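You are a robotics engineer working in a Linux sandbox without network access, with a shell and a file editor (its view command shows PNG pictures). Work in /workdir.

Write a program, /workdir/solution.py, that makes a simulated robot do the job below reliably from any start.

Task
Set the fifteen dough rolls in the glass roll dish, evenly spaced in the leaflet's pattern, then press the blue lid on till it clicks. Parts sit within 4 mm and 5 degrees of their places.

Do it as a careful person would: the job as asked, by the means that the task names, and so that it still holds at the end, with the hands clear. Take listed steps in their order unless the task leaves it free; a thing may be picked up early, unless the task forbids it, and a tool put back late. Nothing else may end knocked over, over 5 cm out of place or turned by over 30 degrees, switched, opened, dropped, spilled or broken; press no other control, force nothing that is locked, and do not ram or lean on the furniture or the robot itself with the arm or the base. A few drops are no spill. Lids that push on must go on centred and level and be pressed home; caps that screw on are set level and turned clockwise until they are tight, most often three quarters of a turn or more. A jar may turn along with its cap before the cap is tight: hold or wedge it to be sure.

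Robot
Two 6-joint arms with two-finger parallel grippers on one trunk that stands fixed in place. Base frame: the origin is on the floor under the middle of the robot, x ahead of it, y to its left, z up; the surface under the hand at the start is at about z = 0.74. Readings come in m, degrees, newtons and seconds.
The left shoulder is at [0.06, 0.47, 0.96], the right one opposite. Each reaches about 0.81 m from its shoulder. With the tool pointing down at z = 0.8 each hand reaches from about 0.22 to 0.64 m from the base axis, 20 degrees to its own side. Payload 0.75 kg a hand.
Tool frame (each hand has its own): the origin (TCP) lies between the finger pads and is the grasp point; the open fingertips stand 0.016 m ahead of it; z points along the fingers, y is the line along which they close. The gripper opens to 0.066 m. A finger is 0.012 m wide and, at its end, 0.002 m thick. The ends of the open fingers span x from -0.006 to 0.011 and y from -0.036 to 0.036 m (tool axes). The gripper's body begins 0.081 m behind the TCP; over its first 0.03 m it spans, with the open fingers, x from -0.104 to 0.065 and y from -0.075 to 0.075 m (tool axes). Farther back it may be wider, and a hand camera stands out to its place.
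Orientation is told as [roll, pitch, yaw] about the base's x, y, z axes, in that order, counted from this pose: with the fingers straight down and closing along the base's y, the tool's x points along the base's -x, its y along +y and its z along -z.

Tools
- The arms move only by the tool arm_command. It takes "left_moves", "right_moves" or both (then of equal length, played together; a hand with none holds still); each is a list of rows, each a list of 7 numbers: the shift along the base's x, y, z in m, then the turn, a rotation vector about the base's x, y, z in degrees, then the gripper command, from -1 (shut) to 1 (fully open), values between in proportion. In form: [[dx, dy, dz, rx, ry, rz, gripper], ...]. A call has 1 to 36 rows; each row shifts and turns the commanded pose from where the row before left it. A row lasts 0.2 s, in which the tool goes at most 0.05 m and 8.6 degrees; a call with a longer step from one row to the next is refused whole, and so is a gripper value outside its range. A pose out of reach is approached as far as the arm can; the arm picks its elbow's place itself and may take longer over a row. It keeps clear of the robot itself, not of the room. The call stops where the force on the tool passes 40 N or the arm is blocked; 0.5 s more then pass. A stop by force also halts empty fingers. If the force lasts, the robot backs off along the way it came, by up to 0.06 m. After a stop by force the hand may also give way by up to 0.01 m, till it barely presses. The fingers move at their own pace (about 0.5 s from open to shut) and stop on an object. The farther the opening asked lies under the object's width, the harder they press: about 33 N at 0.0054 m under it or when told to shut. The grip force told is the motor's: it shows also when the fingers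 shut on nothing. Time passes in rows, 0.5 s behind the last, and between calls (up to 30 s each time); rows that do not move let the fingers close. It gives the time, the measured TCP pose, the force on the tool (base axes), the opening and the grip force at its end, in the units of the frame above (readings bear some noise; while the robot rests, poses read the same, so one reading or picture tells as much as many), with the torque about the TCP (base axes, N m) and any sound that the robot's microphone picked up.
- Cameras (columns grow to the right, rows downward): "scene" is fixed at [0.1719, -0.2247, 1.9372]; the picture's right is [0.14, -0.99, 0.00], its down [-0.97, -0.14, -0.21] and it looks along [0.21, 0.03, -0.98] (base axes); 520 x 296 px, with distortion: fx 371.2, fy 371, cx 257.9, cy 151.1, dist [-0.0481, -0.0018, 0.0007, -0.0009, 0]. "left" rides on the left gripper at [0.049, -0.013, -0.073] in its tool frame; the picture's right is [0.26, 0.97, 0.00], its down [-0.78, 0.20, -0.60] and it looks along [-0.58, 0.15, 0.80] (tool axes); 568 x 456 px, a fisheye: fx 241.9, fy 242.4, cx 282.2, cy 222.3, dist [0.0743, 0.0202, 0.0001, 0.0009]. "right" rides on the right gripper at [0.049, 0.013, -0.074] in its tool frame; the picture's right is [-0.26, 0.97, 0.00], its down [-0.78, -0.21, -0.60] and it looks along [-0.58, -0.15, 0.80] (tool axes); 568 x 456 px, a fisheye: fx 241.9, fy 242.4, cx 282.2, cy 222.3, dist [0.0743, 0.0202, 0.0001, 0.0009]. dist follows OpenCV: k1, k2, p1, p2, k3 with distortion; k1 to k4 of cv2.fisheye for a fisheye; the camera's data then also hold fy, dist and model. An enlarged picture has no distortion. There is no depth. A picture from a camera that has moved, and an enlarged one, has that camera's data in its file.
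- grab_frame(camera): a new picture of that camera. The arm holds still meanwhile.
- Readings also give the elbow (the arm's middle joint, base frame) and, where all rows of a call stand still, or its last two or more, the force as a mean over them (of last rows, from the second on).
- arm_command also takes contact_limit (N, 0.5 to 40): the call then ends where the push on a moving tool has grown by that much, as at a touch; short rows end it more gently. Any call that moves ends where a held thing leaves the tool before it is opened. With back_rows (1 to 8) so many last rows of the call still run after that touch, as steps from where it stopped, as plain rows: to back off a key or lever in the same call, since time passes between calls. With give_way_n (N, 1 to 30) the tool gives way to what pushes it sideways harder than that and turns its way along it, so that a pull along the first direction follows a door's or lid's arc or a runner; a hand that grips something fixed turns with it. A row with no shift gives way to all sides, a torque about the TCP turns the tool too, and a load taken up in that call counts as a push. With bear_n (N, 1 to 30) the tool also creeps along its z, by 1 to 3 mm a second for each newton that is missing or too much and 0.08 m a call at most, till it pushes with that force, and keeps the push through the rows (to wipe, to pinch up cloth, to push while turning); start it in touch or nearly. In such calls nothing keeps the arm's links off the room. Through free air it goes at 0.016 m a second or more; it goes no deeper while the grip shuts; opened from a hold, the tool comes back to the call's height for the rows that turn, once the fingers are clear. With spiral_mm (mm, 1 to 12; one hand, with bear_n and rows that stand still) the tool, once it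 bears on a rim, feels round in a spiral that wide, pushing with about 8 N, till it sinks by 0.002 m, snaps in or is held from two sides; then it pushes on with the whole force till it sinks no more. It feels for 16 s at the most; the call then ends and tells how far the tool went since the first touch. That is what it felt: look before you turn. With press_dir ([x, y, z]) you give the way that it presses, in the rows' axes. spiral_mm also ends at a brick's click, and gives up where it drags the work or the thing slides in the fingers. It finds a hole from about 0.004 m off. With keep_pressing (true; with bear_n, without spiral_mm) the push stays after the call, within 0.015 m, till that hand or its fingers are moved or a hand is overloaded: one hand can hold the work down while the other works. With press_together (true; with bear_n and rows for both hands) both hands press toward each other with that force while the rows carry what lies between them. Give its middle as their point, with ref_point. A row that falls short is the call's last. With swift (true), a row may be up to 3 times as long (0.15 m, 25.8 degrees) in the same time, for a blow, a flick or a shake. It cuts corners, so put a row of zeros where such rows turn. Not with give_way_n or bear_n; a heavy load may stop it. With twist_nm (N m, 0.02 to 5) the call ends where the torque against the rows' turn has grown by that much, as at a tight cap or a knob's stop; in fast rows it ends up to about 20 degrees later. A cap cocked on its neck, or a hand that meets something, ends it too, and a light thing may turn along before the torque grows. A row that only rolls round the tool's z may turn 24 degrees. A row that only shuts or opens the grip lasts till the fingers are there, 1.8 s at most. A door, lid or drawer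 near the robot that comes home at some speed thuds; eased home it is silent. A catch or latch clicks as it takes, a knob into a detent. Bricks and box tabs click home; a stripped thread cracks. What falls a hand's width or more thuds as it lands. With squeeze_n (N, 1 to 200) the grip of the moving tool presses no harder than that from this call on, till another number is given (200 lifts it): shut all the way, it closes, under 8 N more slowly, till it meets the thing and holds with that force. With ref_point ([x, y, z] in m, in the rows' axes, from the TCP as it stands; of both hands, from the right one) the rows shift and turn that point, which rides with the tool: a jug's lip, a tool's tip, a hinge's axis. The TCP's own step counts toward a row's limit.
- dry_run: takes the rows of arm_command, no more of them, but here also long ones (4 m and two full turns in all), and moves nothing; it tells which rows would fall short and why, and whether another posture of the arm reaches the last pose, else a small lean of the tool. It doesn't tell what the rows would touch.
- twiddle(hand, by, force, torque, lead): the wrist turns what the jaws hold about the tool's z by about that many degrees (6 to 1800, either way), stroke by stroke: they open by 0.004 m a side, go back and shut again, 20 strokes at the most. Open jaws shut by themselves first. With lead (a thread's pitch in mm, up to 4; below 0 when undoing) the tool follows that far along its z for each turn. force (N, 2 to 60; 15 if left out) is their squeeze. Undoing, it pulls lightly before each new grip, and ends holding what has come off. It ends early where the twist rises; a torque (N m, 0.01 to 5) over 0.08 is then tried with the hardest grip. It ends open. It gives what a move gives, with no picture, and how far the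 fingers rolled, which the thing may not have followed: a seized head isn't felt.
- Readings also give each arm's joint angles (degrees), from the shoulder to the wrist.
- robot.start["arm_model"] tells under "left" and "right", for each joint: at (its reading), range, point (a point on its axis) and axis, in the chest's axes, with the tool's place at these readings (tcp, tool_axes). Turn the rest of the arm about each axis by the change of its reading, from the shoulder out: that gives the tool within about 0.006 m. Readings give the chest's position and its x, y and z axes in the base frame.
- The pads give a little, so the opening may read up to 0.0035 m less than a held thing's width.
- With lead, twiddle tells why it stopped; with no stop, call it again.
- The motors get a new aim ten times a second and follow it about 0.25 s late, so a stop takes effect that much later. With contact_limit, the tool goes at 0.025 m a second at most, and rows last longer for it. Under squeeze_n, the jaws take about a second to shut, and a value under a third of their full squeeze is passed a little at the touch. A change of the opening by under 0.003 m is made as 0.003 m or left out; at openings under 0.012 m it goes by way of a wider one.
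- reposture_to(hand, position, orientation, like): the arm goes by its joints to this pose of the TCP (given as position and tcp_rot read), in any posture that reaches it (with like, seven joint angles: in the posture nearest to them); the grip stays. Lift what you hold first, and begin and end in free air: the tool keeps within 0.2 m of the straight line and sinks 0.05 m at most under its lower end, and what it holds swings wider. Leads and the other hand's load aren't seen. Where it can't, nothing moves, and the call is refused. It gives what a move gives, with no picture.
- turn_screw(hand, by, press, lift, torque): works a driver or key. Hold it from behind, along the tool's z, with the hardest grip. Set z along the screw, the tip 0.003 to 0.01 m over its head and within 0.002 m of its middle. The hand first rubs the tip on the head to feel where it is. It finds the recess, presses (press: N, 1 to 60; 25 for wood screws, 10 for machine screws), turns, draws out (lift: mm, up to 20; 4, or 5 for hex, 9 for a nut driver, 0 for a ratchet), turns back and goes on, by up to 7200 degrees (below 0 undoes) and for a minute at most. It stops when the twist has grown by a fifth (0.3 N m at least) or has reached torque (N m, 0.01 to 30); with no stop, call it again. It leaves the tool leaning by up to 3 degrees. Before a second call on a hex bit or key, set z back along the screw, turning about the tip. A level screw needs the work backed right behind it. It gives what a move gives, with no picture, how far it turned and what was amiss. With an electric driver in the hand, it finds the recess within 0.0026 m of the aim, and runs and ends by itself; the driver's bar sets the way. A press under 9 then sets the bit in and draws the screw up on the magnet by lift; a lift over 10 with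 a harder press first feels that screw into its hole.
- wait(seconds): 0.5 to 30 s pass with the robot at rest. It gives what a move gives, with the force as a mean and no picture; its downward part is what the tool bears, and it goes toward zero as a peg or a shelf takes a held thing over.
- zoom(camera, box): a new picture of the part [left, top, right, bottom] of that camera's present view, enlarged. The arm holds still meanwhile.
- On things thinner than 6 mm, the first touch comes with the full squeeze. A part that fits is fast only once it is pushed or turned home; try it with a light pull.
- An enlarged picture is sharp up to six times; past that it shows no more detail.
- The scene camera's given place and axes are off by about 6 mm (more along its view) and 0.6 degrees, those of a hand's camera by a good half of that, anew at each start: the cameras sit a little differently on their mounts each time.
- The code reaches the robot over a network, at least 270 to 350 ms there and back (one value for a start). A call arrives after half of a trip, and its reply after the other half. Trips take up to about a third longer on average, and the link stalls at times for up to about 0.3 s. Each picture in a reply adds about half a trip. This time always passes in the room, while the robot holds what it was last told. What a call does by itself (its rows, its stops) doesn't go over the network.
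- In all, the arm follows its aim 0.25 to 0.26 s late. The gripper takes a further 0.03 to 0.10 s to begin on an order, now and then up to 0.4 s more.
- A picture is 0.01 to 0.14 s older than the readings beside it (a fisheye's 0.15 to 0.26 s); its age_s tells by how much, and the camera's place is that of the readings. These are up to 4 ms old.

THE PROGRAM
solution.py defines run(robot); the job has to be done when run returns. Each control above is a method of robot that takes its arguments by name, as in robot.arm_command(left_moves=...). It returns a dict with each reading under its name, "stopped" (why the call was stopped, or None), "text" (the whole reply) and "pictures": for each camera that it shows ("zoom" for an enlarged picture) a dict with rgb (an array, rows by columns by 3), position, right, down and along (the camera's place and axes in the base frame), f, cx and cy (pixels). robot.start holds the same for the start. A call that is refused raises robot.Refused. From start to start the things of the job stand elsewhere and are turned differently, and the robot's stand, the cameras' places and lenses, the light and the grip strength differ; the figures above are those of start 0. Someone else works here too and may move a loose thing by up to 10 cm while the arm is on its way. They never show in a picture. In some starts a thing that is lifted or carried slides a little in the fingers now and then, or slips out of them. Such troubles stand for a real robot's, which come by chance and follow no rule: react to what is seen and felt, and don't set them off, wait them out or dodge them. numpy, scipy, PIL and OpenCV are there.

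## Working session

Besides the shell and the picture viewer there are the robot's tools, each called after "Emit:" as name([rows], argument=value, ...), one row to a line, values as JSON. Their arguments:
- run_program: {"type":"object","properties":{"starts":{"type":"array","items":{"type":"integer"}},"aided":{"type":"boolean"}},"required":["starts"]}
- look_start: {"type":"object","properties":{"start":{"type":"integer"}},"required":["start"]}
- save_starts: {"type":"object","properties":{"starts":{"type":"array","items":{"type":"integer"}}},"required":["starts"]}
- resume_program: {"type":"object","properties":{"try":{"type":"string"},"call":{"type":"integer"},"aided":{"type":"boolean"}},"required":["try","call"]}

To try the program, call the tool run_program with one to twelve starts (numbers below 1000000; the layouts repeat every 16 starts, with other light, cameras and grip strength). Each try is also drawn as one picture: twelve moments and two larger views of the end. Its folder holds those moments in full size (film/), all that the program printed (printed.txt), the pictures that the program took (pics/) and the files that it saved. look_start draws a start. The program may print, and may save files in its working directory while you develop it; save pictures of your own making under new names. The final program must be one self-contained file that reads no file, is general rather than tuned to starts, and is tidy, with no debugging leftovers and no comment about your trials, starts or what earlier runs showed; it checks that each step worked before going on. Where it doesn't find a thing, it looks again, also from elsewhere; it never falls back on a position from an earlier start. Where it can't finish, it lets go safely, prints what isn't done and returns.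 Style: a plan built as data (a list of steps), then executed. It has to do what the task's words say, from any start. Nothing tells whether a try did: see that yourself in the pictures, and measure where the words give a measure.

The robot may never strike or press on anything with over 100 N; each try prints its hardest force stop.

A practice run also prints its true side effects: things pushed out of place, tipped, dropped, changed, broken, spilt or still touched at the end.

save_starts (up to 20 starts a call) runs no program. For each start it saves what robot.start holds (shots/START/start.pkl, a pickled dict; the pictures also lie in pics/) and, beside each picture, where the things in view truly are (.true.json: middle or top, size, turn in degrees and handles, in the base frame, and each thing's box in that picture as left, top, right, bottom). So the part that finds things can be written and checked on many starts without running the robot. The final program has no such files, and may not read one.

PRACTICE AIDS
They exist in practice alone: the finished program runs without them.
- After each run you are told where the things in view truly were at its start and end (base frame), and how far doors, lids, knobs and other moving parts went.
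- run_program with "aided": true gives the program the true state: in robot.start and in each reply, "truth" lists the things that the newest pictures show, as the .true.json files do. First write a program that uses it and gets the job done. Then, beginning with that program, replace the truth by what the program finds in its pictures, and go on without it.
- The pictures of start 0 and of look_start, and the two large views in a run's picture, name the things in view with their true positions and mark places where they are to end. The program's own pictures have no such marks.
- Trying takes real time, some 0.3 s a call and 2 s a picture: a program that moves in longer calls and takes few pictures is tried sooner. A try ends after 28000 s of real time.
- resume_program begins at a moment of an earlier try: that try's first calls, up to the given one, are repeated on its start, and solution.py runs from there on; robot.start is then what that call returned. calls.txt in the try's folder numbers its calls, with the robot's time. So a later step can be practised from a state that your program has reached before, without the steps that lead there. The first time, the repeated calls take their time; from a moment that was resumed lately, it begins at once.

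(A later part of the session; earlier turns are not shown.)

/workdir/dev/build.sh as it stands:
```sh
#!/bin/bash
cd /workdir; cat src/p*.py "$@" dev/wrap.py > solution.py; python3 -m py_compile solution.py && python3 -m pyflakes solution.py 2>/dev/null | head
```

```bash
cd /workdir && cat src/p5_scene.py src/p6_plan.py; cat dev/score.py; ./dev/build.sh; wc solution.py
```

```text
# ----------------------------------------------------------------- leaflet

GRID = lattice(np.arange(-2, 3), np.arange(-1, 2), [0]).reshape(-1, 3)
PITCH_ON_LEAFLET = np.array([0.0531, 0.0589, 0.0])
PITCH_IN_DISH = np.array([0.058, 0.064, 0.0])


def beside_box(points, half, corner=0.0):
    """How far points lie outside of a rectangle with round corners, seen from above."""
    beyond = np.abs(points[..., :2]) - half + corner
    return distance(np.maximum(beyond, 0), 0) + np.minimum(beyond.max(-1), 0) - corner


def leaflet_plane(points):
    """The plane in which most of the points above the back of the table lie."""
    points = points[np.all((points > [0.5, -0.8, 0.8]) & (points < [1.0, 0.5, 1.05]), axis=1)]
    if len(points) < 20:
        raise Trouble("the leaflet was not seen")
    triples = points[np.random.default_rng(0).integers(len(points), size=(400, 3))]
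    normals = unit(np.cross(triples[:, 1] - triples[:, 0], triples[:, 2] - triples[:, 0]))
    near = np.abs(np.einsum("kij,kj->ki", points - triples[:, :1], normals)) < 0.003
    points = points[near[np.argmax(near.sum(1) * (np.abs(normals[:, 0]) > 0.5))]]
    normal = np.linalg.svd(points - points.mean(0), full_matrices=False)[2][2]
    normal *= -np.sign(normal[0])
    right = unit(np.cross(UP, normal))
    return Placement(np.c_[right, np.cross(normal, right), normal], points.mean(0))


def read_leaflet(views, points):
    """The leaflet's placement, at the middle of its drawing, and the kind that it shows at each GRID place."""
    plane, cell = leaflet_plane(points), 0.0015
    sheet = plane.world(lattice(np.arange(-250, 251) * cell, np.arange(-200, 201) * cell, [0])[:, :, 0])
    total, weight = 0.0, 1e-6
    for view in views:
        tone, seen = view.sample(view.tone, sheet)
        sight = view.position - sheet
        worth = (seen * np.maximum(unit(sight) @ plane.axes[:, 2], 0) / distance(sight, 0))[..., None] ** 4
        total, weight = total + tone * worth, weight + worth
    picture = np.float32(total / weight)

    def from_discs(spots):
        return distance(spots[..., None, :], GRID * PITCH_ON_LEAFLET)

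    spots = lattice(np.arange(-105, 106) * cell, np.arange(-75, 76) * cell, [0])[:, :, 0]
    lines = np.minimum(np.abs(beside_box(spots, [0.145, 0.099], 0.03)), np.abs(from_discs(spots).min(-1) - 0.02))
    ink = np.tanh((cv2.GaussianBlur(picture[..., 2], (0, 0), 3) - picture[..., 2]) / 0.05)
    match = cv2.matchTemplate(ink, np.float32(np.exp(-(lines / 0.002) ** 2)), cv2.TM_CCOEFF_NORMED)
    if match.max() < 0.3:
        raise Trouble("the leaflet's drawing was not made out")
    row, column = np.unravel_index(match.argmax(), match.shape)
    drawing, kinds = picture[row:row + spots.shape[0], column:column + spots.shape[1]], []
    for gaps in np.moveaxis(from_discs(spots), -1, 0):
        red, green, _ = np.median(drawing[gaps < 0.012], 0) - np.median(drawing[np.abs(gaps - 0.028) < 0.003], 0)
        kinds.append("white" if green > -0.3 else "rye" if red - green > 0.2 else "poppy")
    return Placement(plane.axes, sheet[row + 105, column + 75]), kinds


# ------------------------------------------------------------------- scene

# Brightness, red over green, green over blue (all against the grey table) and speckle.
LOOKS = {"white": [(0.69, 0.05, 0.19, 0.02)], "rye": [(0.06, 0.26, 0.26, 0.02)], "poppy": [(0.10, 0.06, 0.09, 0.10)]}
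LOOKS_SPREAD = np.array([0.15, 0.05, 0.05, 0.025])


def appearance(views, centre):
    """How a roll at this centre looks, in the terms of LOOKS, in the views that show it best."""
    table = lattice(np.arange(0.22, 0.66, 0.01), np.arange(-0.7, 0.4, 0.01), [TABLE])[:, :, 0]
    looks = []
    for view in sorted(views, key=lambda view: distance(centre, view.position) - unit(view.position - centre)[2]):
        disc = centre + facing(view, centre, 24)[0] * np.linspace(0.004, 0.018, 6)[:, None, None]
        tone, seen = view.sample(view.tone, disc)
        if seen.mean() > 0.6 and len(looks) < 3:
            ground, shown = view.sample(view.tone, table)
            ground = ground[shown & (distance(table, view.position) < 0.5)]
            greyest = np.argsort(np.ptp(ground, axis=1))[:len(ground) // 2 + 1]
            red, green, blue = tone[seen].mean(0) - np.median(ground[greyest], axis=0)
            grain = 0.003 * view.focal[0] / distance(centre, view.position)
            speckle = np.abs(view.tone[..., 1] - cv2.GaussianBlur(view.tone[..., 1], (0, 0), grain))
            looks.append([green, red - green, green - blue, view.sample(speckle, disc)[0][seen].mean()])
    return np.median(looks, axis=0) if looks else np.full(4, 9.0)


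def unlikeness(look, kind):
    return distance((look - np.array(LOOKS[kind])) / LOOKS_SPREAD, 0).min()


@dataclass(eq=False)
class Roll:
    kind: str
    centre: np.ndarray
    axis: np.ndarray


class Scene:
    """All that lies on the table, as found in a set of views."""

    DISH_OPENING = [0.159, 0.1075]
    STAND_FRONT, STAND_TOP = 0.18, 0.833
    LID_SEAT = -0.011  # the height of the closed lid's skirt over the dish's rim
    TOLERANCE = 0.0024

    def __init__(self, views, points):
        self.leaflet, self.pattern = read_leaflet(views, points)
        self.board = located("board", BOARD.find(views, BOARD_TOP))
        self.dish = located("dish", DISH.find(views, DISH_RIM))
        self.lid = located("lid", find_lid(views))
        self.rolls = []

    def find_rolls(self, views):
        """Take the best round things for the rolls, with as many of each kind as the pattern has."""
        self.rolls, found, costs = [], [], []
        fits = [fit_roll(views, fit_roll(views, centre)[0]) for centre in roll_candidates(views, 45)]
        for centre, match, rings in sorted(fits, key=lambda fit: -fit[1] * min(fit[2], 3)):
            if match > 0.14 and rings > 1 and centre[2] > self.ground(centre) + FOOT - 0.0035 and all(
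                    distance(centre, other) > 0.035 for other in found):
                look = appearance(views, centre)
                unlike = np.array([unlikeness(look, kind) for kind in self.pattern])
                if not self.upright(centre):  # the underside of a roll does not tell its kind
                    unlike = unlike.min() + 0.05 * unlike
                found.append(centre)
                costs.append(np.minimum(unlike - 10 * match, 4))
        for row, column in zip(*linear_sum_assignment(np.reshape(costs, (-1, len(self.pattern))))):
            if costs[row][column] < 4:
                self.rolls.append(Roll(self.pattern[column], found[row], UP))
        for roll in self.rolls:
            if not self.upright(roll.centre):
                roll.axis = fit_axis(views, roll.centre, np.radians(55 if self.lies_free(roll) else 10))
                roll.centre = fit_roll(views, roll.centre, axis=roll.axis)[0]

    def place(self, number):
        """Where the centre of the roll with this number in the pattern belongs; the leaflet's right is -y."""
        way = -np.sign(self.dish.axes[1, 0])
        return self.dish.world(way * GRID[number] * PITCH_IN_DISH + UP * (FOOT - DISH_DEPTH))

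    def seat(self):
        """The placement of the lid when it is closed."""
        return Placement(self.dish.axes, self.dish.world(UP * self.LID_SEAT))

    def off_place(self, roll, number):
        return distance(roll.centre[:2], self.place(number)[:2])

    def settled(self):
        """The rolls that sit as they should, by their numbers in the pattern."""
        return {number: roll for number, kind in enumerate(self.pattern) for roll in self.rolls
                if roll.kind == kind and self.upright(roll.centre) and self.off_place(roll, number) < self.TOLERANCE}

    def vacant(self, roll):
        """The numbers of the places for this roll's kind at which no other roll is in the way."""
        return [number for number, kind in enumerate(self.pattern) if kind == roll.kind
                and all(self.off_place(other, number) > 0.048 for other in self.rolls if other is not roll)]

    def in_dish(self, points):
        return beside_box(self.dish.local(points), self.DISH_OPENING) < 0

    def ground(self, points):
        """The height of what a roll would stand on: the table, the board or the dish's floor."""
        sag = np.interp(points[..., 1], [self.dish.middle[1], self.board.middle[1]], [self.dish.middle[2] - DISH_RIM, 0])
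        floor = points[..., 2] - self.dish.local(points)[..., 2] - DISH_DEPTH
        on_board = beside_box(self.board.local(points), BOARD.half) < 0
        return np.select([self.in_dish(points), on_board], [floor, BOARD_TOP], TABLE + sag)

    def upright(self, centre):
        """Only on its flat foot does a roll have its centre so low."""
        return abs(centre[2] - self.ground(centre) - FOOT) < 0.0035

    def lies_free(self, roll):
        """Whether a roll has nothing to lean on; such a roll is either upright or tipped over far."""
        by_the_board = -0.012 < beside_box(self.board.local(roll.centre), BOARD.half) < 0.026
        return not by_the_board and self.clearance(roll.centre + UP * 0.006, but=roll) > 0.027

    def clearance(self, points, but=None):
        """How far points are from everything but one roll or the lid; the ground counts as 6 mm lower than it is."""
        def block(beside, above):
            return np.where((beside > 0) & (above > 0), np.hypot(beside, above), np.maximum(beside, above))

        board, dish, lid, card = (thing.local(points) for thing in (self.board, self.dish, self.lid, self.leaflet))
        hollow = 0.31 * np.minimum(dish[..., 2], 0) - beside_box(dish, self.DISH_OPENING, 0.032)
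        gaps = [points[..., 2] - self.ground(points) + 0.006,
                block(beside_box(board, BOARD.half), board[..., 2] + 0.006),
                block(np.maximum(beside_box(dish, DISH.half, 0.06), hollow), dish[..., 2]),
                block(beside_box(card - [0.055, -0.16, 0], [0.215, 0.305]), card[..., 2] - 0.002),
                block(points[..., 0] - self.STAND_FRONT, points[..., 2] - self.STAND_TOP)]
        if but is not self.lid:
            gaps += [block(beside_box(lid, LID.half, 0.06), lid[..., 2] - 0.027),
                     block(beside_box(lid, [0.048, 0.007]), lid[..., 2] - 0.052)]
        return np.min(gaps + [distance(points, roll.centre) - RADIUS for roll in self.rolls if roll is not but], axis=0)


# ------------------------------------------------------------------- grips

HELD = np.array([0.001, 0.0, 0.0095])  # a held roll's centre in the tool frame
TAKING, LEAVING = 0.056, 0.051  # the fingers' openings as they come to a roll and as they leave it
HOVER, NEAR = 0.085, 0.04
LEANS = np.radians(np.arange(-42, 43, 7))
SLANTS = np.radians([0, -13, 13])
WRIST_TURNS = np.radians(np.arange(-160, 161, 10))
FIN = np.array([0.0, 0.0, 0.05])  # where the lid is held, in its own frame

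Grip = namedtuple("Grip", "cost pose")


def hand_points(opening):
    """Points on the fingers, the gripper's body and the camera, in the tool frame."""
    rail = lattice([-0.036, 0.0, 0.036], np.linspace(-0.075, 0.075, 7), [-0.081])
    bracket = lattice(np.linspace(-0.104, -0.05, 4), [-0.025, 0.0, 0.025], [-0.081])
    camera = lattice([0.04, 0.066], [-0.026, 0.0, 0.026], [-0.064])
    return np.vstack([part.reshape(-1, 3) for part in (finger_slices(opening), rail, bracket, camera)])


def holding(grip, centre, held=HELD):
    """The pose, turned as `grip` is, that puts a held roll's centre at this point."""
    return np.r_[centre - attitude(grip) @ held, grip[3:]]


def rated_grips(scene, arm, roll, centre, opening, penalty=None, slant=0.0):
    """For each of LEANS, the cost and the pose of the best grip on a roll there.

    The fingers close level, or so far off level as `slant` says.
    """
    way, points, rated = centre - arm.shoulder, hand_points(opening), []
    spins = np.arctan2(way[1], way[0]) + WRIST_TURNS
    for lean in LEANS:
        poses = np.array([holding(np.r_[centre, turn(UP * spin)[:2, :2] @ [slant, lean], spin], centre) for spin in spins])
        axes = np.array([attitude(pose) for pose in poses])
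        stretch = distance(poses[:, :3] - 0.2 * axes[:, :, 2], arm.shoulder)
        room = scene.clearance(poses[:, None, :3] + points @ axes.swapaxes(1, 2), but=roll).min(1)
        costs = ((np.maximum(0.014 - room, 0) / 0.004) ** 2 + (np.maximum(stretch - 0.55, 0) / 0.025) ** 2
                 + (lean / 0.45) ** 2 + (WRIST_TURNS / 4) ** 2 + (penalty(axes) if penalty else 0))
        usable = (index for index in np.argsort(costs) if room[index] > 0 and stretch[index] < 0.6
                  and arm.reaches(poses[index]) and arm.reaches(shifted(poses[index], UP * HOVER)))
        best = next(usable, None)
        rated.append(Grip(np.inf, None) if best is None else Grip(costs[best], poses[best]))
    return rated


def cheapest(grips):
    return min(grips, key=lambda grip: grip.cost)


def upright_carry(scene, arm, roll, goal):
    """The cheapest pair of grips, both with the same lean, to take a roll and to leave it at the goal."""
    return min(zip(rated_grips(scene, arm, roll, roll.centre, TAKING), rated_grips(scene, arm, roll, goal, LEAVING)),
               key=lambda pair: pair[0].cost + pair[1].cost)


def righting_grip(scene, arm, roll, passed):
    """The best grip from which a roll can be set on its foot; `passed` maps this hand's frame to the setting hand's."""
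    def penalty(axes):
        gripped = roll.axis @ axes
        x, y, z = (gripped @ passed.T).T
        beyond_lean = np.maximum(np.abs(np.arctan2(x, -z)) - np.radians(21), 0)
        tilt = np.arccos(np.sqrt(1 - y ** 2) * np.cos(beyond_lean))
        return (tilt / 0.2) ** 2 + (gripped[:, 1] / 0.4) ** 4

    return cheapest(grip for slant in SLANTS
                    for grip in rated_grips(scene, arm, roll, roll.centre, TAKING, penalty, slant))


def setting_grip(scene, arm, goal):
    """The best grip in which to leave the held roll on its foot at the goal."""
    def penalty(axes):
        return (np.arccos(np.clip(axes[:, 2] @ arm.load_axis, -1, 1)) / 0.2) ** 2

    return cheapest(rated_grips(scene, arm, arm.load, goal, LEAVING, penalty))


def free_spot(scene, roll, arms):
    """A roomy spot on the board for a roll's centre, as well within the reach of these arms as may be."""
    spots = scene.board.world(lattice(np.linspace(-0.15, 0.15, 31), np.linspace(-0.085, 0.085, 18), [0]).reshape(-1, 3))
    spots[:, 2] = BOARD_TOP + FOOT
    apart = np.min([distance(spots, other.centre) if other is not roll else 1 + 0 * spots[:, 0]
                    for other in scene.rolls], axis=0)
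    inside = -beside_box(scene.board.local(spots), BOARD.half)
    stretch = np.max([distance(spots[:, :2], arm.shoulder[:2]) for arm in arms], axis=0)
    shortfalls = [(0.085 - apart) / 0.012, (0.06 - inside) / 0.03, (stretch - 0.53) / 0.04, (0.32 - spots[:, 0]) / 0.06]
    return spots[np.argmin((np.maximum(shortfalls, 0) ** 2).sum(0) + 1000 * (apart < 0.055))]


def lid_grip(lid, above=0.0):
    """The pose that takes the lid by the middle of its fin, or one so far above it."""
    spin = (lid.yaw + np.radians(60)) % np.pi - np.radians(60)
    return pose_of(lid.axes @ turn(UP * (spin - lid.yaw)) @ DOWN, lid.world(FIN + UP * above), spin)
# aided runs: true errors of the rolls at the last pattern check, and a digest of the moves
import sys; sys.path.insert(0,'dev')
from sv import *
PAT=['RWPWR','WPRPW','RWPWR']
def errors(L,N):
    n=[x for x in N if x['name']=='check_pattern'][-1]; last=[k for k in range(n['n0'],n['n1']+1) if L[k][0]=='grab_frame'][-4:]
    T=[t for t in truth_between(L,last[0],last[-1])]; D=[t for k in last for t in L[k][2]['truth'] if 'glass' in t['name']][-1]
    yaw=np.radians(D.get('turn',D.get('yaw'))); R=S.turn(S.UP*yaw); out=[]
    for t in T:
        l=(t['c']-np.array(D['centre']))@R; g=np.round(l[:2]/[.058,.064]).astype(int); ok=abs(g[0])<3 and abs(g[1])<2 and PAT[g[1]+1][g[0]+2]==t['kind'][0].upper() and t['tilt']<5
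        out.append((*(l[:2]-g*[.058,.064])*1000,ok))
    return np.array(out)
for run in sys.argv[1:]:
    if run=='-v': continue
    L=pickle.load(open(run+'/log.pkl','rb')); N=notes(run); s=''
    try: E=errors(L,N); d=np.hypot(E[:,0],E[:,1]); s=f"n {len(E)} ok {int(E[:,2].sum())} err max {d.max():.1f} rms {np.sqrt((d**2).mean()):.1f} mean {E[:,:2].mean(0).round(1)}"
    except Exception as e: s=repr(e)
    cnt=lambda k:sum(x['name']==k for x in N)
    redo=sum(x['name']=='take' and S.beside_box(S.Placement(**x['dish']).local(x['args'][1]['centre']),[.159,.1075])<0 for x in N)
    dish=sum(x['name']=='see_dish' and x['n1']>x['n0'] for x in N)
    seats=[mm(S.Placement(**x['dish']).local(x['args'][0]['middle'])+[0,0,.011])+' t%.1f'%np.degrees(np.arccos(x['args'][0]['axes'][:,2]@x['dish']['axes'][:,2])) for x in N if x['name']=='check_seat']
    print(run[5:],s,f"| calls {len(L)} surveys {cnt('survey')} takes {cnt('take')} redo {redo} dishlooks {dish} pass {cnt('pass_on')} | seat",seats)
 1427  8266 73250 solution.py
```

Emit:
run_program(starts=[48,49,51,55,58,59,60,61,63,66,68,70], aided=true)

```text
start 48: the program ran to its end; ended at 1358 s after 621 calls; force stops 0; side effects: none; picture: runs/012_start48/film.png
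truly, at the start (base frame, m): glass roll dish middle [0.353, -0.263, 0.767], turned -91.0 degrees; rye dough roll middle [0.462, 0.161, 0.77], turned 60.0 degrees; white dough roll middle [0.258, -0.015, 0.77], turned 129.0 degrees; poppy seed dough roll middle [0.535, 0.167, 0.77], turned 90.0 degrees; white dough roll middle [0.509, 0.249, 0.758], turned -139.0 degrees; rye dough roll middle [0.25, 0.096, 0.77], turned 77.0 degrees; white dough roll middle [0.541, -0.176, 0.758], turned 112.0 degrees; poppy seed dough roll middle [0.436, 0.069, 0.77], turned 97.0 degrees; rye dough roll middle [0.269, 0.236, 0.758], turned -99.0 degrees; poppy seed dough roll middle [0.622, 0.094, 0.758], turned -128.0 degrees; white dough roll middle [0.453, -0.014, 0.77], turned 158.0 degrees; rye dough roll middle [0.333, 0.004, 0.77], turned 0.0 degrees; white dough roll middle [0.427, 0.233, 0.758], turned -89.0 degrees; poppy seed dough roll middle [0.338, 0.255, 0.758], turned -2.0 degrees; white dough roll middle [0.529, 0.065, 0.77], turned -157.0 degrees; roll dish lid middle [0.387, -0.629, 0.766], turned 2.0 degrees
truly, at the end (base frame, m): roll dish lid middle [0.353, -0.263, 0.811], turned 89.0 degrees
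[160] Trouble in step 'set roll 6': a poppy roll is not where it was.
[621] Done: the fifteen rolls are in the pattern and the lid has clicked.
calls 622 cpu 49s

start 49: the program ran to its end; ended at 1617 s after 697 calls; force stops 0; side effects: none; picture: runs/012_start49/film.png
truly, at the start (base frame, m): glass roll dish middle [0.337, -0.216, 0.767], turned -89.0 degrees; rye dough roll middle [0.599, 0.275, 0.758], turned -159.0 degrees; white dough roll middle [0.218, 0.081, 0.77], turned -42.0 degrees; poppy seed dough roll middle [0.276, 0.307, 0.758], turned -93.0 degrees; white dough roll middle [0.352, 0.244, 0.77], turned -34.0 degrees; rye dough roll middle [0.435, 0.219, 0.77], turned -94.0 degrees; white dough roll middle [0.373, 0.057, 0.77], turned -73.0 degrees; poppy seed dough roll middle [0.291, 0.148, 0.77], turned -152.0 degrees; rye dough roll middle [0.45, 0.086, 0.77], turned 9.0 degrees; poppy seed dough roll middle [0.508, 0.317, 0.758], turned -48.0 degrees; white dough roll middle [0.367, 0.313, 0.758], turned 175.0 degrees; rye dough roll middle [0.554, 0.056, 0.764], turned 136.0 degrees; white dough roll middle [0.544, -0.018, 0.758], turned 96.0 degrees; poppy seed dough roll middle [0.26, 0.235, 0.77], turned -60.0 degrees; white dough roll middle [0.547, -0.128, 0.758], turned 165.0 degrees; rye dough roll middle [0.57, 0.149, 0.758], turned -68.0 degrees
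truly, at the end (base frame, m): roll dish lid middle [0.337, -0.216, 0.811], turned 91.0 degrees; floured roll board middle [0.361, 0.148, 0.746], turned -92.0 degrees
[697] Done: the fifteen rolls are in the pattern and the lid has clicked.
calls 698 cpu 57s

start 51: the program ran to its end; ended at 1518 s after 678 calls; force stops 0; side effects: none; picture: runs/012_start51/film.png
truly, at the start (base frame, m): glass roll dish middle [0.357, -0.246, 0.767], turned -89.0 degrees; rye dough roll middle [0.382, 0.247, 0.758], turned 61.0 degrees; white dough roll middle [0.296, 0.005, 0.77], turned -153.0 degrees; poppy seed dough roll middle [0.475, 0.154, 0.77], turned -32.0 degrees; white dough roll middle [0.386, 0.167, 0.77], turned 60.0 degrees; rye dough roll middle [0.279, 0.161, 0.77], turned -170.0 degrees; white dough roll middle [0.498, 0.244, 0.758], turned -98.0 degrees; poppy seed dough roll middle [0.619, 0.064, 0.758], turned -40.0 degrees; rye dough roll middle [0.384, 0.091, 0.77], turned -100.0 degrees; poppy seed dough roll middle [0.575, -0.222, 0.758], turned -97.0 degrees; white dough roll middle [0.241, 0.093, 0.77], turned 0.0 degrees; rye dough roll middle [0.544, -0.116, 0.758], turned -148.0 degrees; white dough roll middle [0.374, -0.003, 0.77], turned -104.0 degrees; poppy seed dough roll middle [0.3, 0.253, 0.758], turned -48.0 degrees; white dough roll middle [0.46, 0.038, 0.77], turned 80.0 degrees; rye dough roll middle [0.543, 0.007, 0.77], turned -41.0 degrees
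truly, at the end (base frame, m): roll dish lid middle [0.357, -0.246, 0.811], turned 91.0 degrees
[546] Trouble in step 'lay the lid on the dish': the lid does not sit centred and level on the dish.
[678] Done: the fifteen rolls are in the pattern and the lid has clicked.
calls 679 cpu 52s

start 55: the program ran to its end; ended at 1456 s after 630 calls; force stops 0; side effects: none; picture: runs/012_start55/film.png
truly, at the start (base frame, m): glass roll dish middle [0.365, -0.247, 0.767], turned -90.0 degrees; rye dough roll middle [0.502, 0.177, 0.77], turned 75.0 degrees; white dough roll middle [0.431, 0.006, 0.77], turned 162.0 degrees; poppy seed dough roll middle [0.511, 0.101, 0.77], turned 91.0 degrees; white dough roll middle [0.386, 0.167, 0.77], turned 60.0 degrees; rye dough roll middle [0.245, 0.164, 0.77], turned 110.0 degrees; white dough roll middle [0.608, 0.125, 0.758], turned -78.0 degrees; poppy seed dough roll middle [0.297, 0.239, 0.758], turned -120.0 degrees; rye dough roll middle [0.416, 0.091, 0.77], turned -130.0 degrees; poppy seed dough roll middle [0.565, -0.151, 0.758], turned -90.0 degrees; white dough roll middle [0.241, 0.093, 0.77], turned 0.0 degrees; rye dough roll middle [0.312, 0.016, 0.77], turned 50.0 degrees; white dough roll middle [0.517, 0.267, 0.758], turned 153.0 degrees; poppy seed dough roll middle [0.312, 0.162, 0.77], turned 150.0 degrees; white dough roll middle [0.588, 0.217, 0.758], turned 97.0 degrees; rye dough roll middle [0.416, 0.237, 0.758], turned 168.0 degrees
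truly, at the end (base frame, m): roll dish lid middle [0.365, -0.247, 0.811], turned 90.0 degrees
[124] Trouble in step 'set roll 4': a white roll is not where it was.
[630] Done: the fifteen rolls are in the pattern and the lid has clicked.
calls 631 cpu 52s

start 58: the program ran to its end; ended at 1536 s after 695 calls; force stops 0; side effects: none; picture: runs/012_start58/film.png
truly, at the start (base frame, m): glass roll dish middle [0.37, -0.199, 0.767], turned -92.0 degrees; rye dough roll middle [0.435, 0.211, 0.77], turned 99.0 degrees; white dough roll middle [0.245, 0.068, 0.77], turned -40.0 degrees; poppy seed dough roll middle [0.605, 0.151, 0.758], turned 5.0 degrees; white dough roll middle [0.409, 0.283, 0.758], turned 164.0 degrees; rye dough roll middle [0.327, 0.222, 0.77], turned 4.0 degrees; white dough roll middle [0.481, 0.285, 0.758], turned 142.0 degrees; poppy seed dough roll middle [0.319, 0.051, 0.77], turned 168.0 degrees; rye dough roll middle [0.412, 0.145, 0.77], turned -8.0 degrees; poppy seed dough roll middle [0.513, 0.045, 0.77], turned -93.0 degrees; white dough roll middle [0.241, 0.143, 0.77], turned 0.0 degrees; rye dough roll middle [0.62, 0.08, 0.758], turned 99.0 degrees; white dough roll middle [0.511, 0.156, 0.77], turned -128.0 degrees; poppy seed dough roll middle [0.311, 0.297, 0.758], turned 11.0 degrees; white dough roll middle [0.435, 0.042, 0.77], turned -4.0 degrees; rye dough roll middle [0.601, 0.224, 0.758], turned 49.0 degrees
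truly, at the end (base frame, m): roll dish lid middle [0.37, -0.199, 0.811], turned 88.0 degrees; floured roll board middle [0.385, 0.14, 0.746], turned -90.0 degrees
[76] Trouble in step 'set roll 2': a poppy roll is not where it was.
[695] Done: the fifteen rolls are in the pattern and the lid has clicked.
calls 696 cpu 59s

start 59: the program ran to its end; ended at 1557 s after 702 calls; force stops 0; side effects: none; picture: runs/012_start59/film.png
truly, at the start (base frame, m): glass roll dish middle [0.339, -0.246, 0.767], turned -95.0 degrees; rye dough roll middle [0.461, 0.11, 0.77], turned -4.0 degrees; white dough roll middle [0.359, 0.239, 0.758], turned 97.0 degrees; poppy seed dough roll middle [0.599, 0.146, 0.758], turned -95.0 degrees; white dough roll middle [0.568, 0.245, 0.758], turned 94.0 degrees; rye dough roll middle [0.245, 0.164, 0.77], turned 110.0 degrees; white dough roll middle [0.42, 0.021, 0.77], turned 93.0 degrees; poppy seed dough roll middle [0.316, 0.087, 0.77], turned -150.0 degrees; rye dough roll middle [0.427, 0.232, 0.758], turned -177.0 degrees; poppy seed dough roll middle [0.545, -0.052, 0.758], turned 50.0 degrees; white dough roll middle [0.241, 0.093, 0.77], turned 0.0 degrees; rye dough roll middle [0.312, 0.016, 0.77], turned 50.0 degrees; white dough roll middle [0.539, 0.04, 0.77], turned 138.0 degrees; poppy seed dough roll middle [0.256, 0.233, 0.758], turned 6.0 degrees; white dough roll middle [0.531, -0.139, 0.758], turned -2.0 degrees; rye dough roll middle [0.379, 0.166, 0.77], turned -29.0 degrees
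truly, at the end (base frame, m): roll dish lid middle [0.339, -0.246, 0.811], turned -95.0 degrees
[77] Trouble in step 'set roll 2': a white roll is not where it was.
[702] Done: the fifteen rolls are in the pattern and the lid has clicked.
calls 703 cpu 49s

start 60: the program ran to its end; ended at 1513 s after 701 calls; force stops 0; side effects: none; picture: runs/012_start60/film.png
truly, at the start (base frame, m): glass roll dish middle [0.326, -0.152, 0.767], turned -92.0 degrees; rye dough roll middle [0.419, 0.27, 0.77], turned -162.0 degrees; white dough roll middle [0.287, 0.154, 0.77], turned 11.0 degrees; poppy seed dough roll middle [0.535, -0.128, 0.758], turned 26.0 degrees; white dough roll middle [0.497, 0.349, 0.758], turned 99.0 degrees; rye dough roll middle [0.289, 0.093, 0.77], turned 1.0 degrees; white dough roll middle [0.602, 0.225, 0.758], turned -90.0 degrees; poppy seed dough roll middle [0.302, 0.351, 0.758], turned -63.0 degrees; rye dough roll middle [0.561, 0.319, 0.758], turned -88.0 degrees; poppy seed dough roll middle [0.551, -0.049, 0.758], turned 80.0 degrees; white dough roll middle [0.222, 0.192, 0.77], turned 0.0 degrees; rye dough roll middle [0.509, 0.218, 0.77], turned 53.0 degrees; white dough roll middle [0.598, 0.146, 0.758], turned -104.0 degrees; poppy seed dough roll middle [0.429, 0.351, 0.758], turned 98.0 degrees; white dough roll middle [0.425, 0.1, 0.77], turned -138.0 degrees; rye dough roll middle [0.332, 0.247, 0.77], turned 51.0 degrees
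truly, at the end (base frame, m): roll dish lid middle [0.327, -0.153, 0.811], turned 88.0 degrees; floured roll board middle [0.366, 0.191, 0.746], turned -90.0 degrees
[701] Done: the fifteen rolls are in the pattern and the lid has clicked.
calls 702 cpu 48s

start 61: the program ran to its end; ended at 1906 s after 830 calls; force stops 0; side effects: none; picture: runs/012_start61/film.png
truly, at the start (base frame, m): glass roll dish middle [0.325, -0.2, 0.767], turned -90.0 degrees; rye dough roll middle [0.563, 0.263, 0.758], turned 173.0 degrees; white dough roll middle [0.366, 0.284, 0.758], turned -97.0 degrees; poppy seed dough roll middle [0.465, 0.135, 0.77], turned 10.0 degrees; white dough roll middle [0.446, 0.07, 0.77], turned 4.0 degrees; rye dough roll middle [0.217, 0.115, 0.77], turned 12.0 degrees; white dough roll middle [0.469, 0.232, 0.77], turned 74.0 degrees; poppy seed dough roll middle [0.566, 0.05, 0.758], turned 85.0 degrees; rye dough roll middle [0.235, 0.044, 0.77], turned -104.0 degrees; poppy seed dough roll middle [0.535, -0.103, 0.758], turned 5.0 degrees; white dough roll middle [0.22, 0.286, 0.758], turned 0.0 degrees; rye dough roll middle [0.491, -0.022, 0.758], turned 76.0 degrees; white dough roll middle [0.562, 0.117, 0.758], turned 121.0 degrees; poppy seed dough roll middle [0.576, 0.198, 0.758], turned 79.0 degrees; white dough roll middle [0.379, 0.07, 0.77], turned -147.0 degrees; rye dough roll middle [0.296, 0.296, 0.758], turned 156.0 degrees
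truly, at the end (base frame, m): roll dish lid middle [0.325, -0.201, 0.811], turned -90.0 degrees; floured roll board middle [0.322, 0.138, 0.746], turned -90.0 degrees
[181] Trouble in step 'set roll 5': a white roll is not where it was.
[830] Done: the fifteen rolls are in the pattern and the lid has clicked.
calls 831 cpu 69s

start 63: the program ran to its end; ended at 1386 s after 626 calls; force stops 0; side effects: none; picture: runs/012_start63/film.png
truly, at the start (base frame, m): glass roll dish middle [0.373, -0.203, 0.767], turned -92.0 degrees; rye dough roll middle [0.415, 0.3, 0.758], turned -121.0 degrees; white dough roll middle [0.245, 0.068, 0.77], turned -40.0 degrees; poppy seed dough roll middle [0.558, -0.146, 0.758], turned -106.0 degrees; white dough roll middle [0.386, 0.217, 0.77], turned 60.0 degrees; rye dough roll middle [0.245, 0.214, 0.77], turned 110.0 degrees; white dough roll middle [0.608, 0.093, 0.758], turned 139.0 degrees; poppy seed dough roll middle [0.316, 0.137, 0.77], turned -150.0 degrees; rye dough roll middle [0.561, 0.161, 0.77], turned 95.0 degrees; poppy seed dough roll middle [0.585, -0.036, 0.758], turned -89.0 degrees; white dough roll middle [0.283, 0.297, 0.758], turned -50.0 degrees; rye dough roll middle [0.312, 0.066, 0.77], turned 50.0 degrees; white dough roll middle [0.587, 0.264, 0.758], turned 38.0 degrees; poppy seed dough roll middle [0.312, 0.212, 0.77], turned 150.0 degrees; white dough roll middle [0.49, 0.159, 0.77], turned -67.0 degrees; rye dough roll middle [0.475, 0.086, 0.77], turned -171.0 degrees
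truly, at the end (base frame, m): glass roll dish middle [0.373, -0.203, 0.767], turned -92.0 degrees; roll dish lid middle [0.373, -0.203, 0.811], turned 89.0 degrees; floured roll board middle [0.385, 0.14, 0.746], turned -90.0 degrees
[626] Done: the fifteen rolls are in the pattern and the lid has clicked.
calls 627 cpu 45s

start 66: the program ran to its end; ended at 1055 s after 502 calls; force stops 0; side effects: none; picture: runs/012_start66/film.png
truly, at the start (base frame, m): glass roll dish middle [0.366, -0.363, 0.767], turned -92.0 degrees; rye dough roll middle [0.616, 0.071, 0.758], turned 150.0 degrees; white dough roll middle [0.245, -0.082, 0.77], turned -40.0 degrees; poppy seed dough roll middle [0.616, -0.086, 0.758], turned 139.0 degrees; white dough roll middle [0.388, -0.012, 0.77], turned 81.0 degrees; rye dough roll middle [0.245, 0.064, 0.77], turned 110.0 degrees; white dough roll middle [0.583, -0.336, 0.758], turned -2.0 degrees; poppy seed dough roll middle [0.546, -0.161, 0.758], turned -80.0 degrees; rye dough roll middle [0.568, -0.236, 0.758], turned -41.0 degrees; poppy seed dough roll middle [0.541, -0.083, 0.77], turned -109.0 degrees; white dough roll middle [0.241, -0.007, 0.77], turned 0.0 degrees; rye dough roll middle [0.312, -0.084, 0.77], turned 50.0 degrees; white dough roll middle [0.463, 0.163, 0.758], turned 162.0 degrees; poppy seed dough roll middle [0.309, 0.155, 0.758], turned -47.0 degrees; white dough roll middle [0.425, -0.094, 0.77], turned -168.0 degrees; rye dough roll middle [0.494, -0.011, 0.77], turned 176.0 degrees
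truly, at the end (base frame, m): roll dish lid middle [0.366, -0.364, 0.811], turned 88.0 degrees
[502] Done: the fifteen rolls are in the pattern and the lid has clicked.
calls 503 cpu 29s

start 68: the program ran to its end; ended at 1048 s after 470 calls; force stops 0; side effects: none; picture: runs/012_start68/film.png
truly, at the start (base frame, m): glass roll dish middle [0.375, -0.35, 0.767], turned -90.0 degrees; rye dough roll middle [0.47, 0.143, 0.758], turned 126.0 degrees; white dough roll middle [0.245, -0.082, 0.77], turned -40.0 degrees; poppy seed dough roll middle [0.619, -0.072, 0.758], turned 17.0 degrees; white dough roll middle [0.43, 0.038, 0.77], turned 19.0 degrees; rye dough roll middle [0.301, 0.068, 0.77], turned -25.0 degrees; white dough roll middle [0.521, -0.111, 0.77], turned 106.0 degrees; poppy seed dough roll middle [0.542, 0.056, 0.77], turned -16.0 degrees; rye dough roll middle [0.43, -0.111, 0.77], turned -171.0 degrees; poppy seed dough roll middle [0.549, 0.162, 0.758], turned -140.0 degrees; white dough roll middle [0.241, -0.007, 0.77], turned 0.0 degrees; rye dough roll middle [0.386, -0.039, 0.77], turned -155.0 degrees; white dough roll middle [0.368, 0.141, 0.758], turned -158.0 degrees; poppy seed dough roll middle [0.253, 0.145, 0.758], turned -76.0 degrees; white dough roll middle [0.538, -0.225, 0.758], turned -140.0 degrees; rye dough roll middle [0.457, -0.042, 0.77], turned -87.0 degrees
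truly, at the end (base frame, m): roll dish lid middle [0.375, -0.35, 0.811], turned 90.0 degrees
[470] Done: the fifteen rolls are in the pattern and the lid has clicked.
calls 471 cpu 29s

start 70: the program ran to its end; ended at 1220 s after 568 calls; force stops 0; side effects: none; picture: runs/012_start70/film.png
truly, at the start (base frame, m): glass roll dish middle [0.333, -0.3, 0.767], turned -86.0 degrees; rye dough roll middle [0.428, 0.14, 0.77], turned 76.0 degrees; white dough roll middle [0.245, -0.032, 0.77], turned -40.0 degrees; poppy seed dough roll middle [0.528, 0.037, 0.77], turned 10.0 degrees; white dough roll middle [0.385, 0.214, 0.758], turned 177.0 degrees; rye dough roll middle [0.252, 0.183, 0.758], turned -71.0 degrees; white dough roll middle [0.598, 0.077, 0.758], turned 147.0 degrees; poppy seed dough roll middle [0.482, 0.216, 0.758], turned 159.0 degrees; rye dough roll middle [0.61, 0.167, 0.758], turned 152.0 degrees; poppy seed dough roll middle [0.367, 0.037, 0.77], turned -55.0 degrees; white dough roll middle [0.292, 0.082, 0.77], turned -95.0 degrees; rye dough roll middle [0.559, -0.109, 0.758], turned 168.0 degrees; white dough roll middle [0.527, 0.115, 0.77], turned 100.0 degrees; poppy seed dough roll middle [0.358, 0.11, 0.77], turned 102.0 degrees; white dough roll middle [0.315, -0.033, 0.77], turned 14.0 degrees; rye dough roll middle [0.454, -0.033, 0.77], turned -96.0 degrees
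truly, at the end (base frame, m): roll dish lid middle [0.333, -0.3, 0.811], turned -86.0 degrees
[568] Done: the fifteen rolls are in the pattern and the lid has clicked.
calls 569 cpu 38s
```

```bash
cd /workdir && ls runs | tail -14 && timeout 500 python3 dev/score.py runs/012_start*
```

```text
011_start57
011_start62
012_start48
012_start49
012_start51
012_start55
012_start58
012_start59
012_start60
012_start61
012_start63
012_start66
012_start68
012_start70
012_start48 n 15 ok 15 err max 2.3 rms 1.2 mean [ 0.5 -0.1] | calls 622 surveys 2 takes 24 redo 1 dishlooks 2 pass 0 | seat ['1.9 -0.2 2.9 t0.5', '-0.3 0.9 -1.0 t0.1']
012_start49 n 15 ok 15 err max 2.4 rms 1.4 mean [-0.9  0.3] | calls 698 surveys 2 takes 26 redo 1 dishlooks 2 pass 0 | seat ['2.6 0.5 1.4 t0.4', '-0.2 0.5 -0.1 t0.7']
012_start51 n 15 ok 15 err max 2.2 rms 1.2 mean [ 0.2 -0.3] | calls 679 surveys 2 takes 23 redo 1 dishlooks 1 pass 0 | seat ['5.3 0.9 3.0 t0.3', '1.9 1.6 2.6 t0.9', '0.3 1.0 -1.0 t0.1']
012_start55 n 15 ok 15 err max 2.2 rms 1.3 mean [0.7 0. ] | calls 631 surveys 2 takes 24 redo 0 dishlooks 2 pass 0 | seat ['0.9 1.5 2.2 t0.6', '0.1 0.8 -0.9 t0.2']
012_start58 n 15 ok 15 err max 1.5 rms 1.0 mean [-0.7 -0.1] | calls 696 surveys 2 takes 27 redo 1 dishlooks 2 pass 0 | seat ['1.4 -0.1 3.6 t0.3', '-0.0 0.6 -1.2 t0.2']
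012_start59 n 15 ok 15 err max 2.0 rms 1.3 mean [-0.6 -0.5] | calls 703 surveys 2 takes 24 redo 1 dishlooks 3 pass 0 | seat ['0.4 -1.3 1.4 t0.2', '0.3 1.1 -0.0 t0.6']
012_start60 n 15 ok 15 err max 2.3 rms 1.5 mean [0.4 0.9] | calls 702 surveys 1 takes 27 redo 2 dishlooks 2 pass 0 | seat ['2.3 1.0 2.6 t1.1', '-0.7 0.4 -0.3 t0.7']
012_start61 n 15 ok 15 err max 1.4 rms 0.9 mean [-0.3  0.3] | calls 831 surveys 3 takes 29 redo 3 dishlooks 2 pass 0 | seat ['1.5 1.5 2.4 t0.5', '-0.8 0.6 -0.4 t0.8']
012_start63 n 15 ok 15 err max 3.0 rms 1.5 mean [ 0.5 -0.2] | calls 627 surveys 1 takes 25 redo 1 dishlooks 1 pass 0 | seat ['1.5 -0.5 2.5 t0.6', '0.1 0.9 -1.1 t0.1']
012_start66 n 15 ok 15 err max 2.3 rms 1.2 mean [ 0.1 -0.5] | calls 503 surveys 1 takes 19 redo 1 dishlooks 1 pass 0 | seat ['3.8 0.5 2.7 t0.4', '-1.2 0.8 -1.3 t0.3']
012_start68 n 15 ok 15 err max 2.0 rms 1.1 mean [-0.2  0.1] | calls 471 surveys 1 takes 18 redo 0 dishlooks 2 pass 0 | seat ['2.2 0.4 2.2 t0.6', '0.1 0.8 -0.6 t0.4']
012_start70 n 15 ok 15 err max 1.5 rms 0.9 mean [ 0.4 -0.3] | calls 569 surveys 1 takes 22 redo 1 dishlooks 2 pass 0 | seat ['0.7 -0.8 1.2 t0.5', '0.3 1.2 -0.8 t0.2']
```

View /workdir/runs/012_start51/film.png

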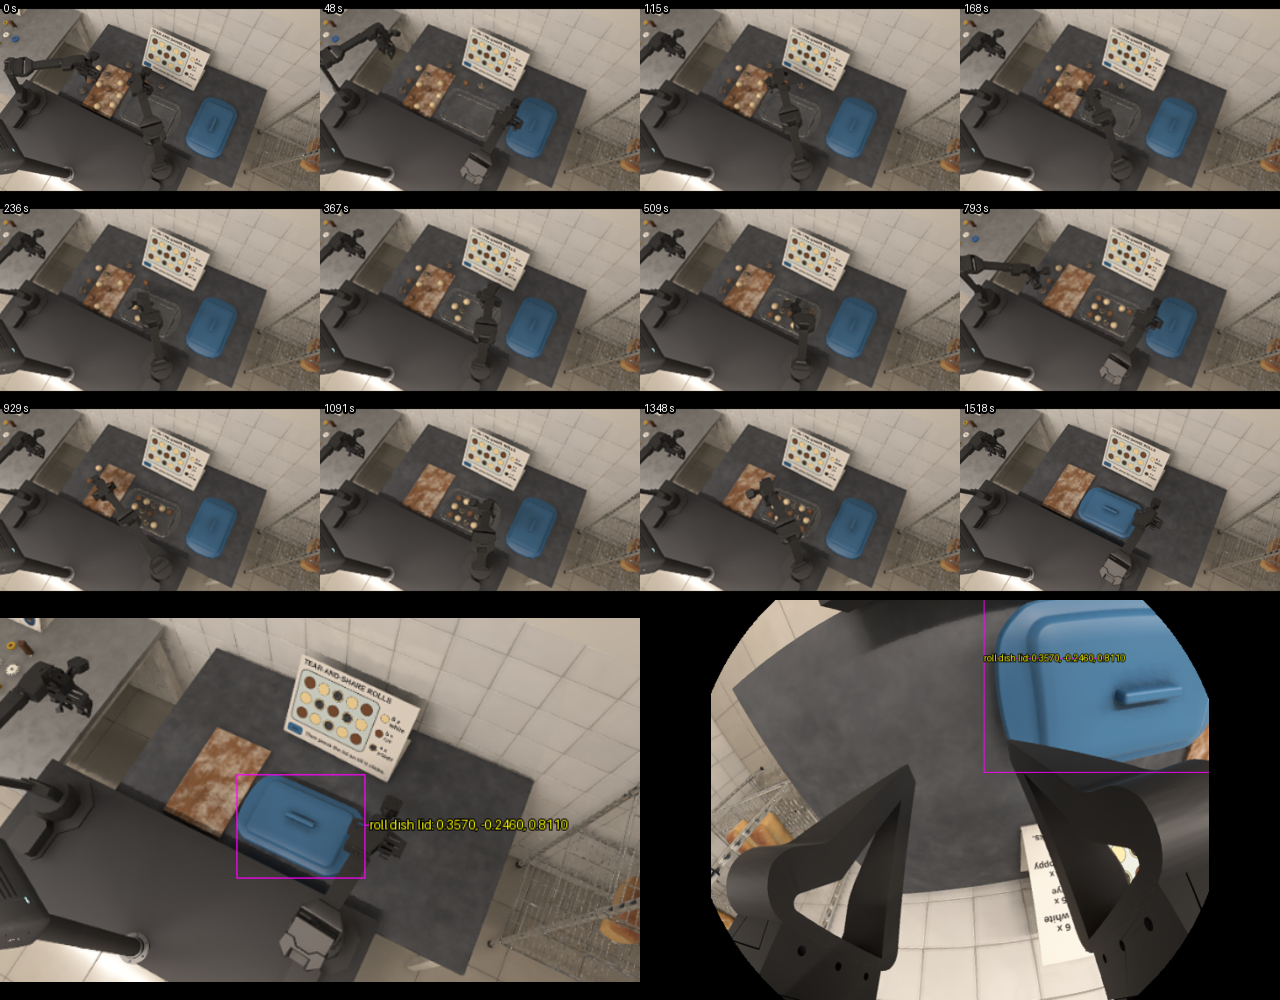

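```bash
cd /workdir && cat dev/sv.py dev/seq.py dev/lidlog.py; cat dev/an.py
```

```text
# compare each survey's rolls with the truth
import sys; sys.path.insert(0,'dev')
from an import *
def truth_between(L,a,b):
    T={}
    for k in range(a,b+1):
        if L[k][0]=='grab_frame':
            for t in truth_rolls(L[k][2].get('truth',[])): T[tuple(np.round(t['c'][:2],3))]=t
    return list(T.values())
def frame_of(T,rolls):
    T=np.array([t['c'] for t in T]); C=np.array([r['centre'] for r in rolls]); A=T[[np.argmin(S.distance(T,c)) for c in C]]; w=1/(1+(S.distance(A,C)/0.015)**4)
    for _ in range(5):
        ma,mc=np.average(A,0,w),np.average(C,0,w); R=Ro.align_vectors(C-mc,A-ma,weights=w)[0].as_matrix(); sh=mc-R@ma; w=1/(1+(np.linalg.norm(A@R.T+sh-C,axis=1)/0.0015)**2)
    return lambda c:R@c+sh
def scene_of(s):
    sc=object.__new__(S.Scene)
    for k,v in s.items(): setattr(sc,k,S.Placement(**v) if isinstance(v,dict) else [S.Roll(**{'axis':S.UP,**r}) for r in v] if k=='rolls' else v)
    return sc
def compare(sc,T):
    f=frame_of(T,[r.__dict__ for r in sc.rolls]); out=[]; errs=[]
    for t in T:
        r=min(sc.rolls,key=lambda r:S.distance(r.centre,f(t['c']))); e=S.distance(r.centre,f(t['c']))
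        if e>0.015: out.append(f"MISSED {t['kind']} {t['c'].round(3)} tilt {t['tilt']}"); continue
        errs.append(e)
        if e>0.003 or (r.kind!=t['kind'] and t['tilt']<45) or sc.upright(r.centre)!=(t['tilt']<10): out.append(f"{t['kind']}->{r.kind} {t['c'].round(3)} tilt {t['tilt']} up {sc.upright(r.centre)} err {mm(r.centre-f(t['c']))}")
    for r in sc.rolls:
        if min(S.distance(r.centre,f(t['c'])) for t in T)>0.015: out.append(f"FALSE {r.kind} {r.centre.round(3)}")
    return out,errs
if __name__=='__main__':
  for run in sys.argv[1:]:
    L=pickle.load(open(run+'/log.pkl','rb')); N=notes(run); good=0
    for n in N:
        if n['name']=='survey':
            if 'trouble' in n: print(run,n['n0'],'!!',n['trouble']); continue
            T=truth_between(L,n['n0'],n['n1']); sc=scene_of(n['scene']); out,errs=compare(sc,T)
            if out: print(run[5:],n['n0'],len(T),len(sc.rolls),'; '.join(out))
            else: good+=1
    print(run,'clean surveys',good)
# per call: tool place (mm from the last trim target or first), joint changes, force
import sys; sys.path.insert(0,'dev')
from an import *
run,a,b=sys.argv[1],int(sys.argv[2]),int(sys.argv[3]); L,N,arms,V=views(run); hand=sys.argv[4] if len(sys.argv)>4 else 'right'
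tr=[n for n in N if n['name']=='trim' and a<=n['n0']<=b]; ref=tr[-1]['args'][0] if tr else V.arm(hand,a).tool()[1]; prev=V.arm(hand,a-1).joints
for n in range(a,b+1):
    nm,k,o=L[n]
    if nm!='arm_command': print(n,nm); continue
    A=V.arm(hand,n); rows=np.array(k.get(hand+'_moves',np.zeros((1,7)))); print(n,len(rows),'cmd',mm(rows[:,:3].sum(0)),'| at',mm(A.tool()[1]-ref),'| dj',np.degrees(A.joints-prev).round(2),'F',o[hand+'_force'],'w',o[hand+'_width'],o['stopped'] or ''); prev=A.joints
import sys; sys.path.insert(0,'dev')
from an import *
for run in sys.argv[1:]:
    L=pickle.load(open(run+'/log.pkl','rb')); N=notes(run)
    for n in N:
        if n['name']=='set_lid':
            print(run)
            m=n['n1']-1
            while m<len(L) and (m<=n['n1'] or 'bear_n' in L[m][1]):
                nm,k,o=L[m]; print('  ',m,k.get('bear_n'),o.get('right_position'),o.get('right_tcp_rot'),o.get('right_force'),o.get('right_moment'),o.get('right_width'),o.get('heard')); m+=1
            m=[x for x in N if x['name']=='see_lid' and n['n0']<x['n0']<n['n1']][0]; t=([t for t in L[m['n0']][2]['truth'] if 'lid' in t['name']]+[dict(centre=0,yaw=0,tilt=0)])[0]; print('   hover est',m['out']['middle'],np.degrees(Ro.from_matrix(m['out']['axes']).as_euler('xyz')).round(2),'truth',t['centre'],t['yaw'],t['tilt'],'dish',n['dish']['middle'],np.degrees(Ro.from_matrix(n['dish']['axes']).as_euler('xyz')).round(2))
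import sys; sys.path.insert(0,'dev')
from lib import *
def notes(run): return pickle.load(open(run+'/notes.pkl','rb'))
class Lazy:
    """views by call number, with the calibration valid at their time, made on demand"""
    def __init__(s,run,L,N):
        s.L=L; s.cals=[(n['n0'],n['cal']) for n in N if 'cal' in n and n['name']=='survey']; rb=types.SimpleNamespace(start=L[0][2]); s.arms={h:S.Arm(rb,h) for h in('left','right')}; s.files={}; s.cache={}
        files=[f for f in sorted(glob.glob(f'{run}/pics/*.png'),key=lambda f:int(os.path.basename(f).split('_')[0])) if not os.path.basename(f).startswith('000')]
        for n,(nm,k,o) in enumerate(L):
            for c in (o.get('pictures',{}) if n else []): s.files[n,c]=files.pop(0)
    def arm(s,h,n):
        import copy
        a=copy.copy(s.arms[h]); m=n
        while 'left_position' not in s.L[m][2]: m-=1
        a.read(s.L[m][2]); a.offsets,a.mount,a.stand=[c for n0,c in s.cals if n0<n][-1][h]; return a
    def between(s,a,b): return [s[n] for n in range(a+1,b+1) if s.L[n][0]=='grab_frame']
    def __getitem__(s,n):
        if n not in s.cache:
            if len(s.cache)>60: s.cache.clear()
            c=s.L[n][1]['camera']; p=dict(s.L[n][2]['pictures'][c]); p['rgb']=cv2.imread(s.files[n,c])[...,::-1].copy(); v=s.cache[n]=S.View(p,s.arm(c,n)); v.n=n; v.truth=s.L[n][2].get('truth')
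        return s.cache[n]
def views(run):
    L=pickle.load(open(run+'/log.pkl','rb')); N=notes(run); V=Lazy(run,L,N); return L,N,V.arms,V
def truth_at(L,n):
    while 'truth' not in L[n][2]: n-=1
    return L[n][2]['truth']
def mm(x): return ' '.join('%.1f'%(1000*a) for a in x)
if __name__=='__main__':
    run=sys.argv[1]; L=pickle.load(open(run+'/log.pkl','rb')); N=notes(run); a,b=(int(sys.argv[2]),int(sys.argv[3])) if len(sys.argv)>3 else (0,1e9)
    for n in N:
        if not a<=n['n0']<=b: continue
        k=n['name']; s=f"{n['n0']}-{n['n1']} {k} "
        if k=='trim': s='      '+s+n['hand'][0]+' err '+mm(n['tool'][1]-n['args'][0])
        elif k=='see_roll': s='    '+s+n['args'][1]['kind']+' moved '+mm(n['after'][1]['centre']-n['args'][1]['centre'])
        elif k=='see_held': s='    '+s+mm(n.get('out',[]))
        elif k=='see_dish': s='    '+s+mm(n['dish']['middle'])+' %.2f'%np.degrees(np.arctan2(n['dish']['axes'][1,0],n['dish']['axes'][0,0]))
        elif k=='take': s='  '+s+f"{n['args'][0]} {n['args'][1]['kind']} {n['args'][1]['centre'].round(3)} {np.degrees(n['args'][2][3:]).round()}"
        elif k=='leave': s='  '+s+f"{n['args'][0]} {np.degrees(n['args'][1][3:]).round()} -> {n['args'][2].round(3)}"
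        if '-s' in sys.argv and s.startswith('   ') and 'trouble' not in n: continue
        print(s,'!! '+n['trouble'] if 'trouble' in n else '')
```

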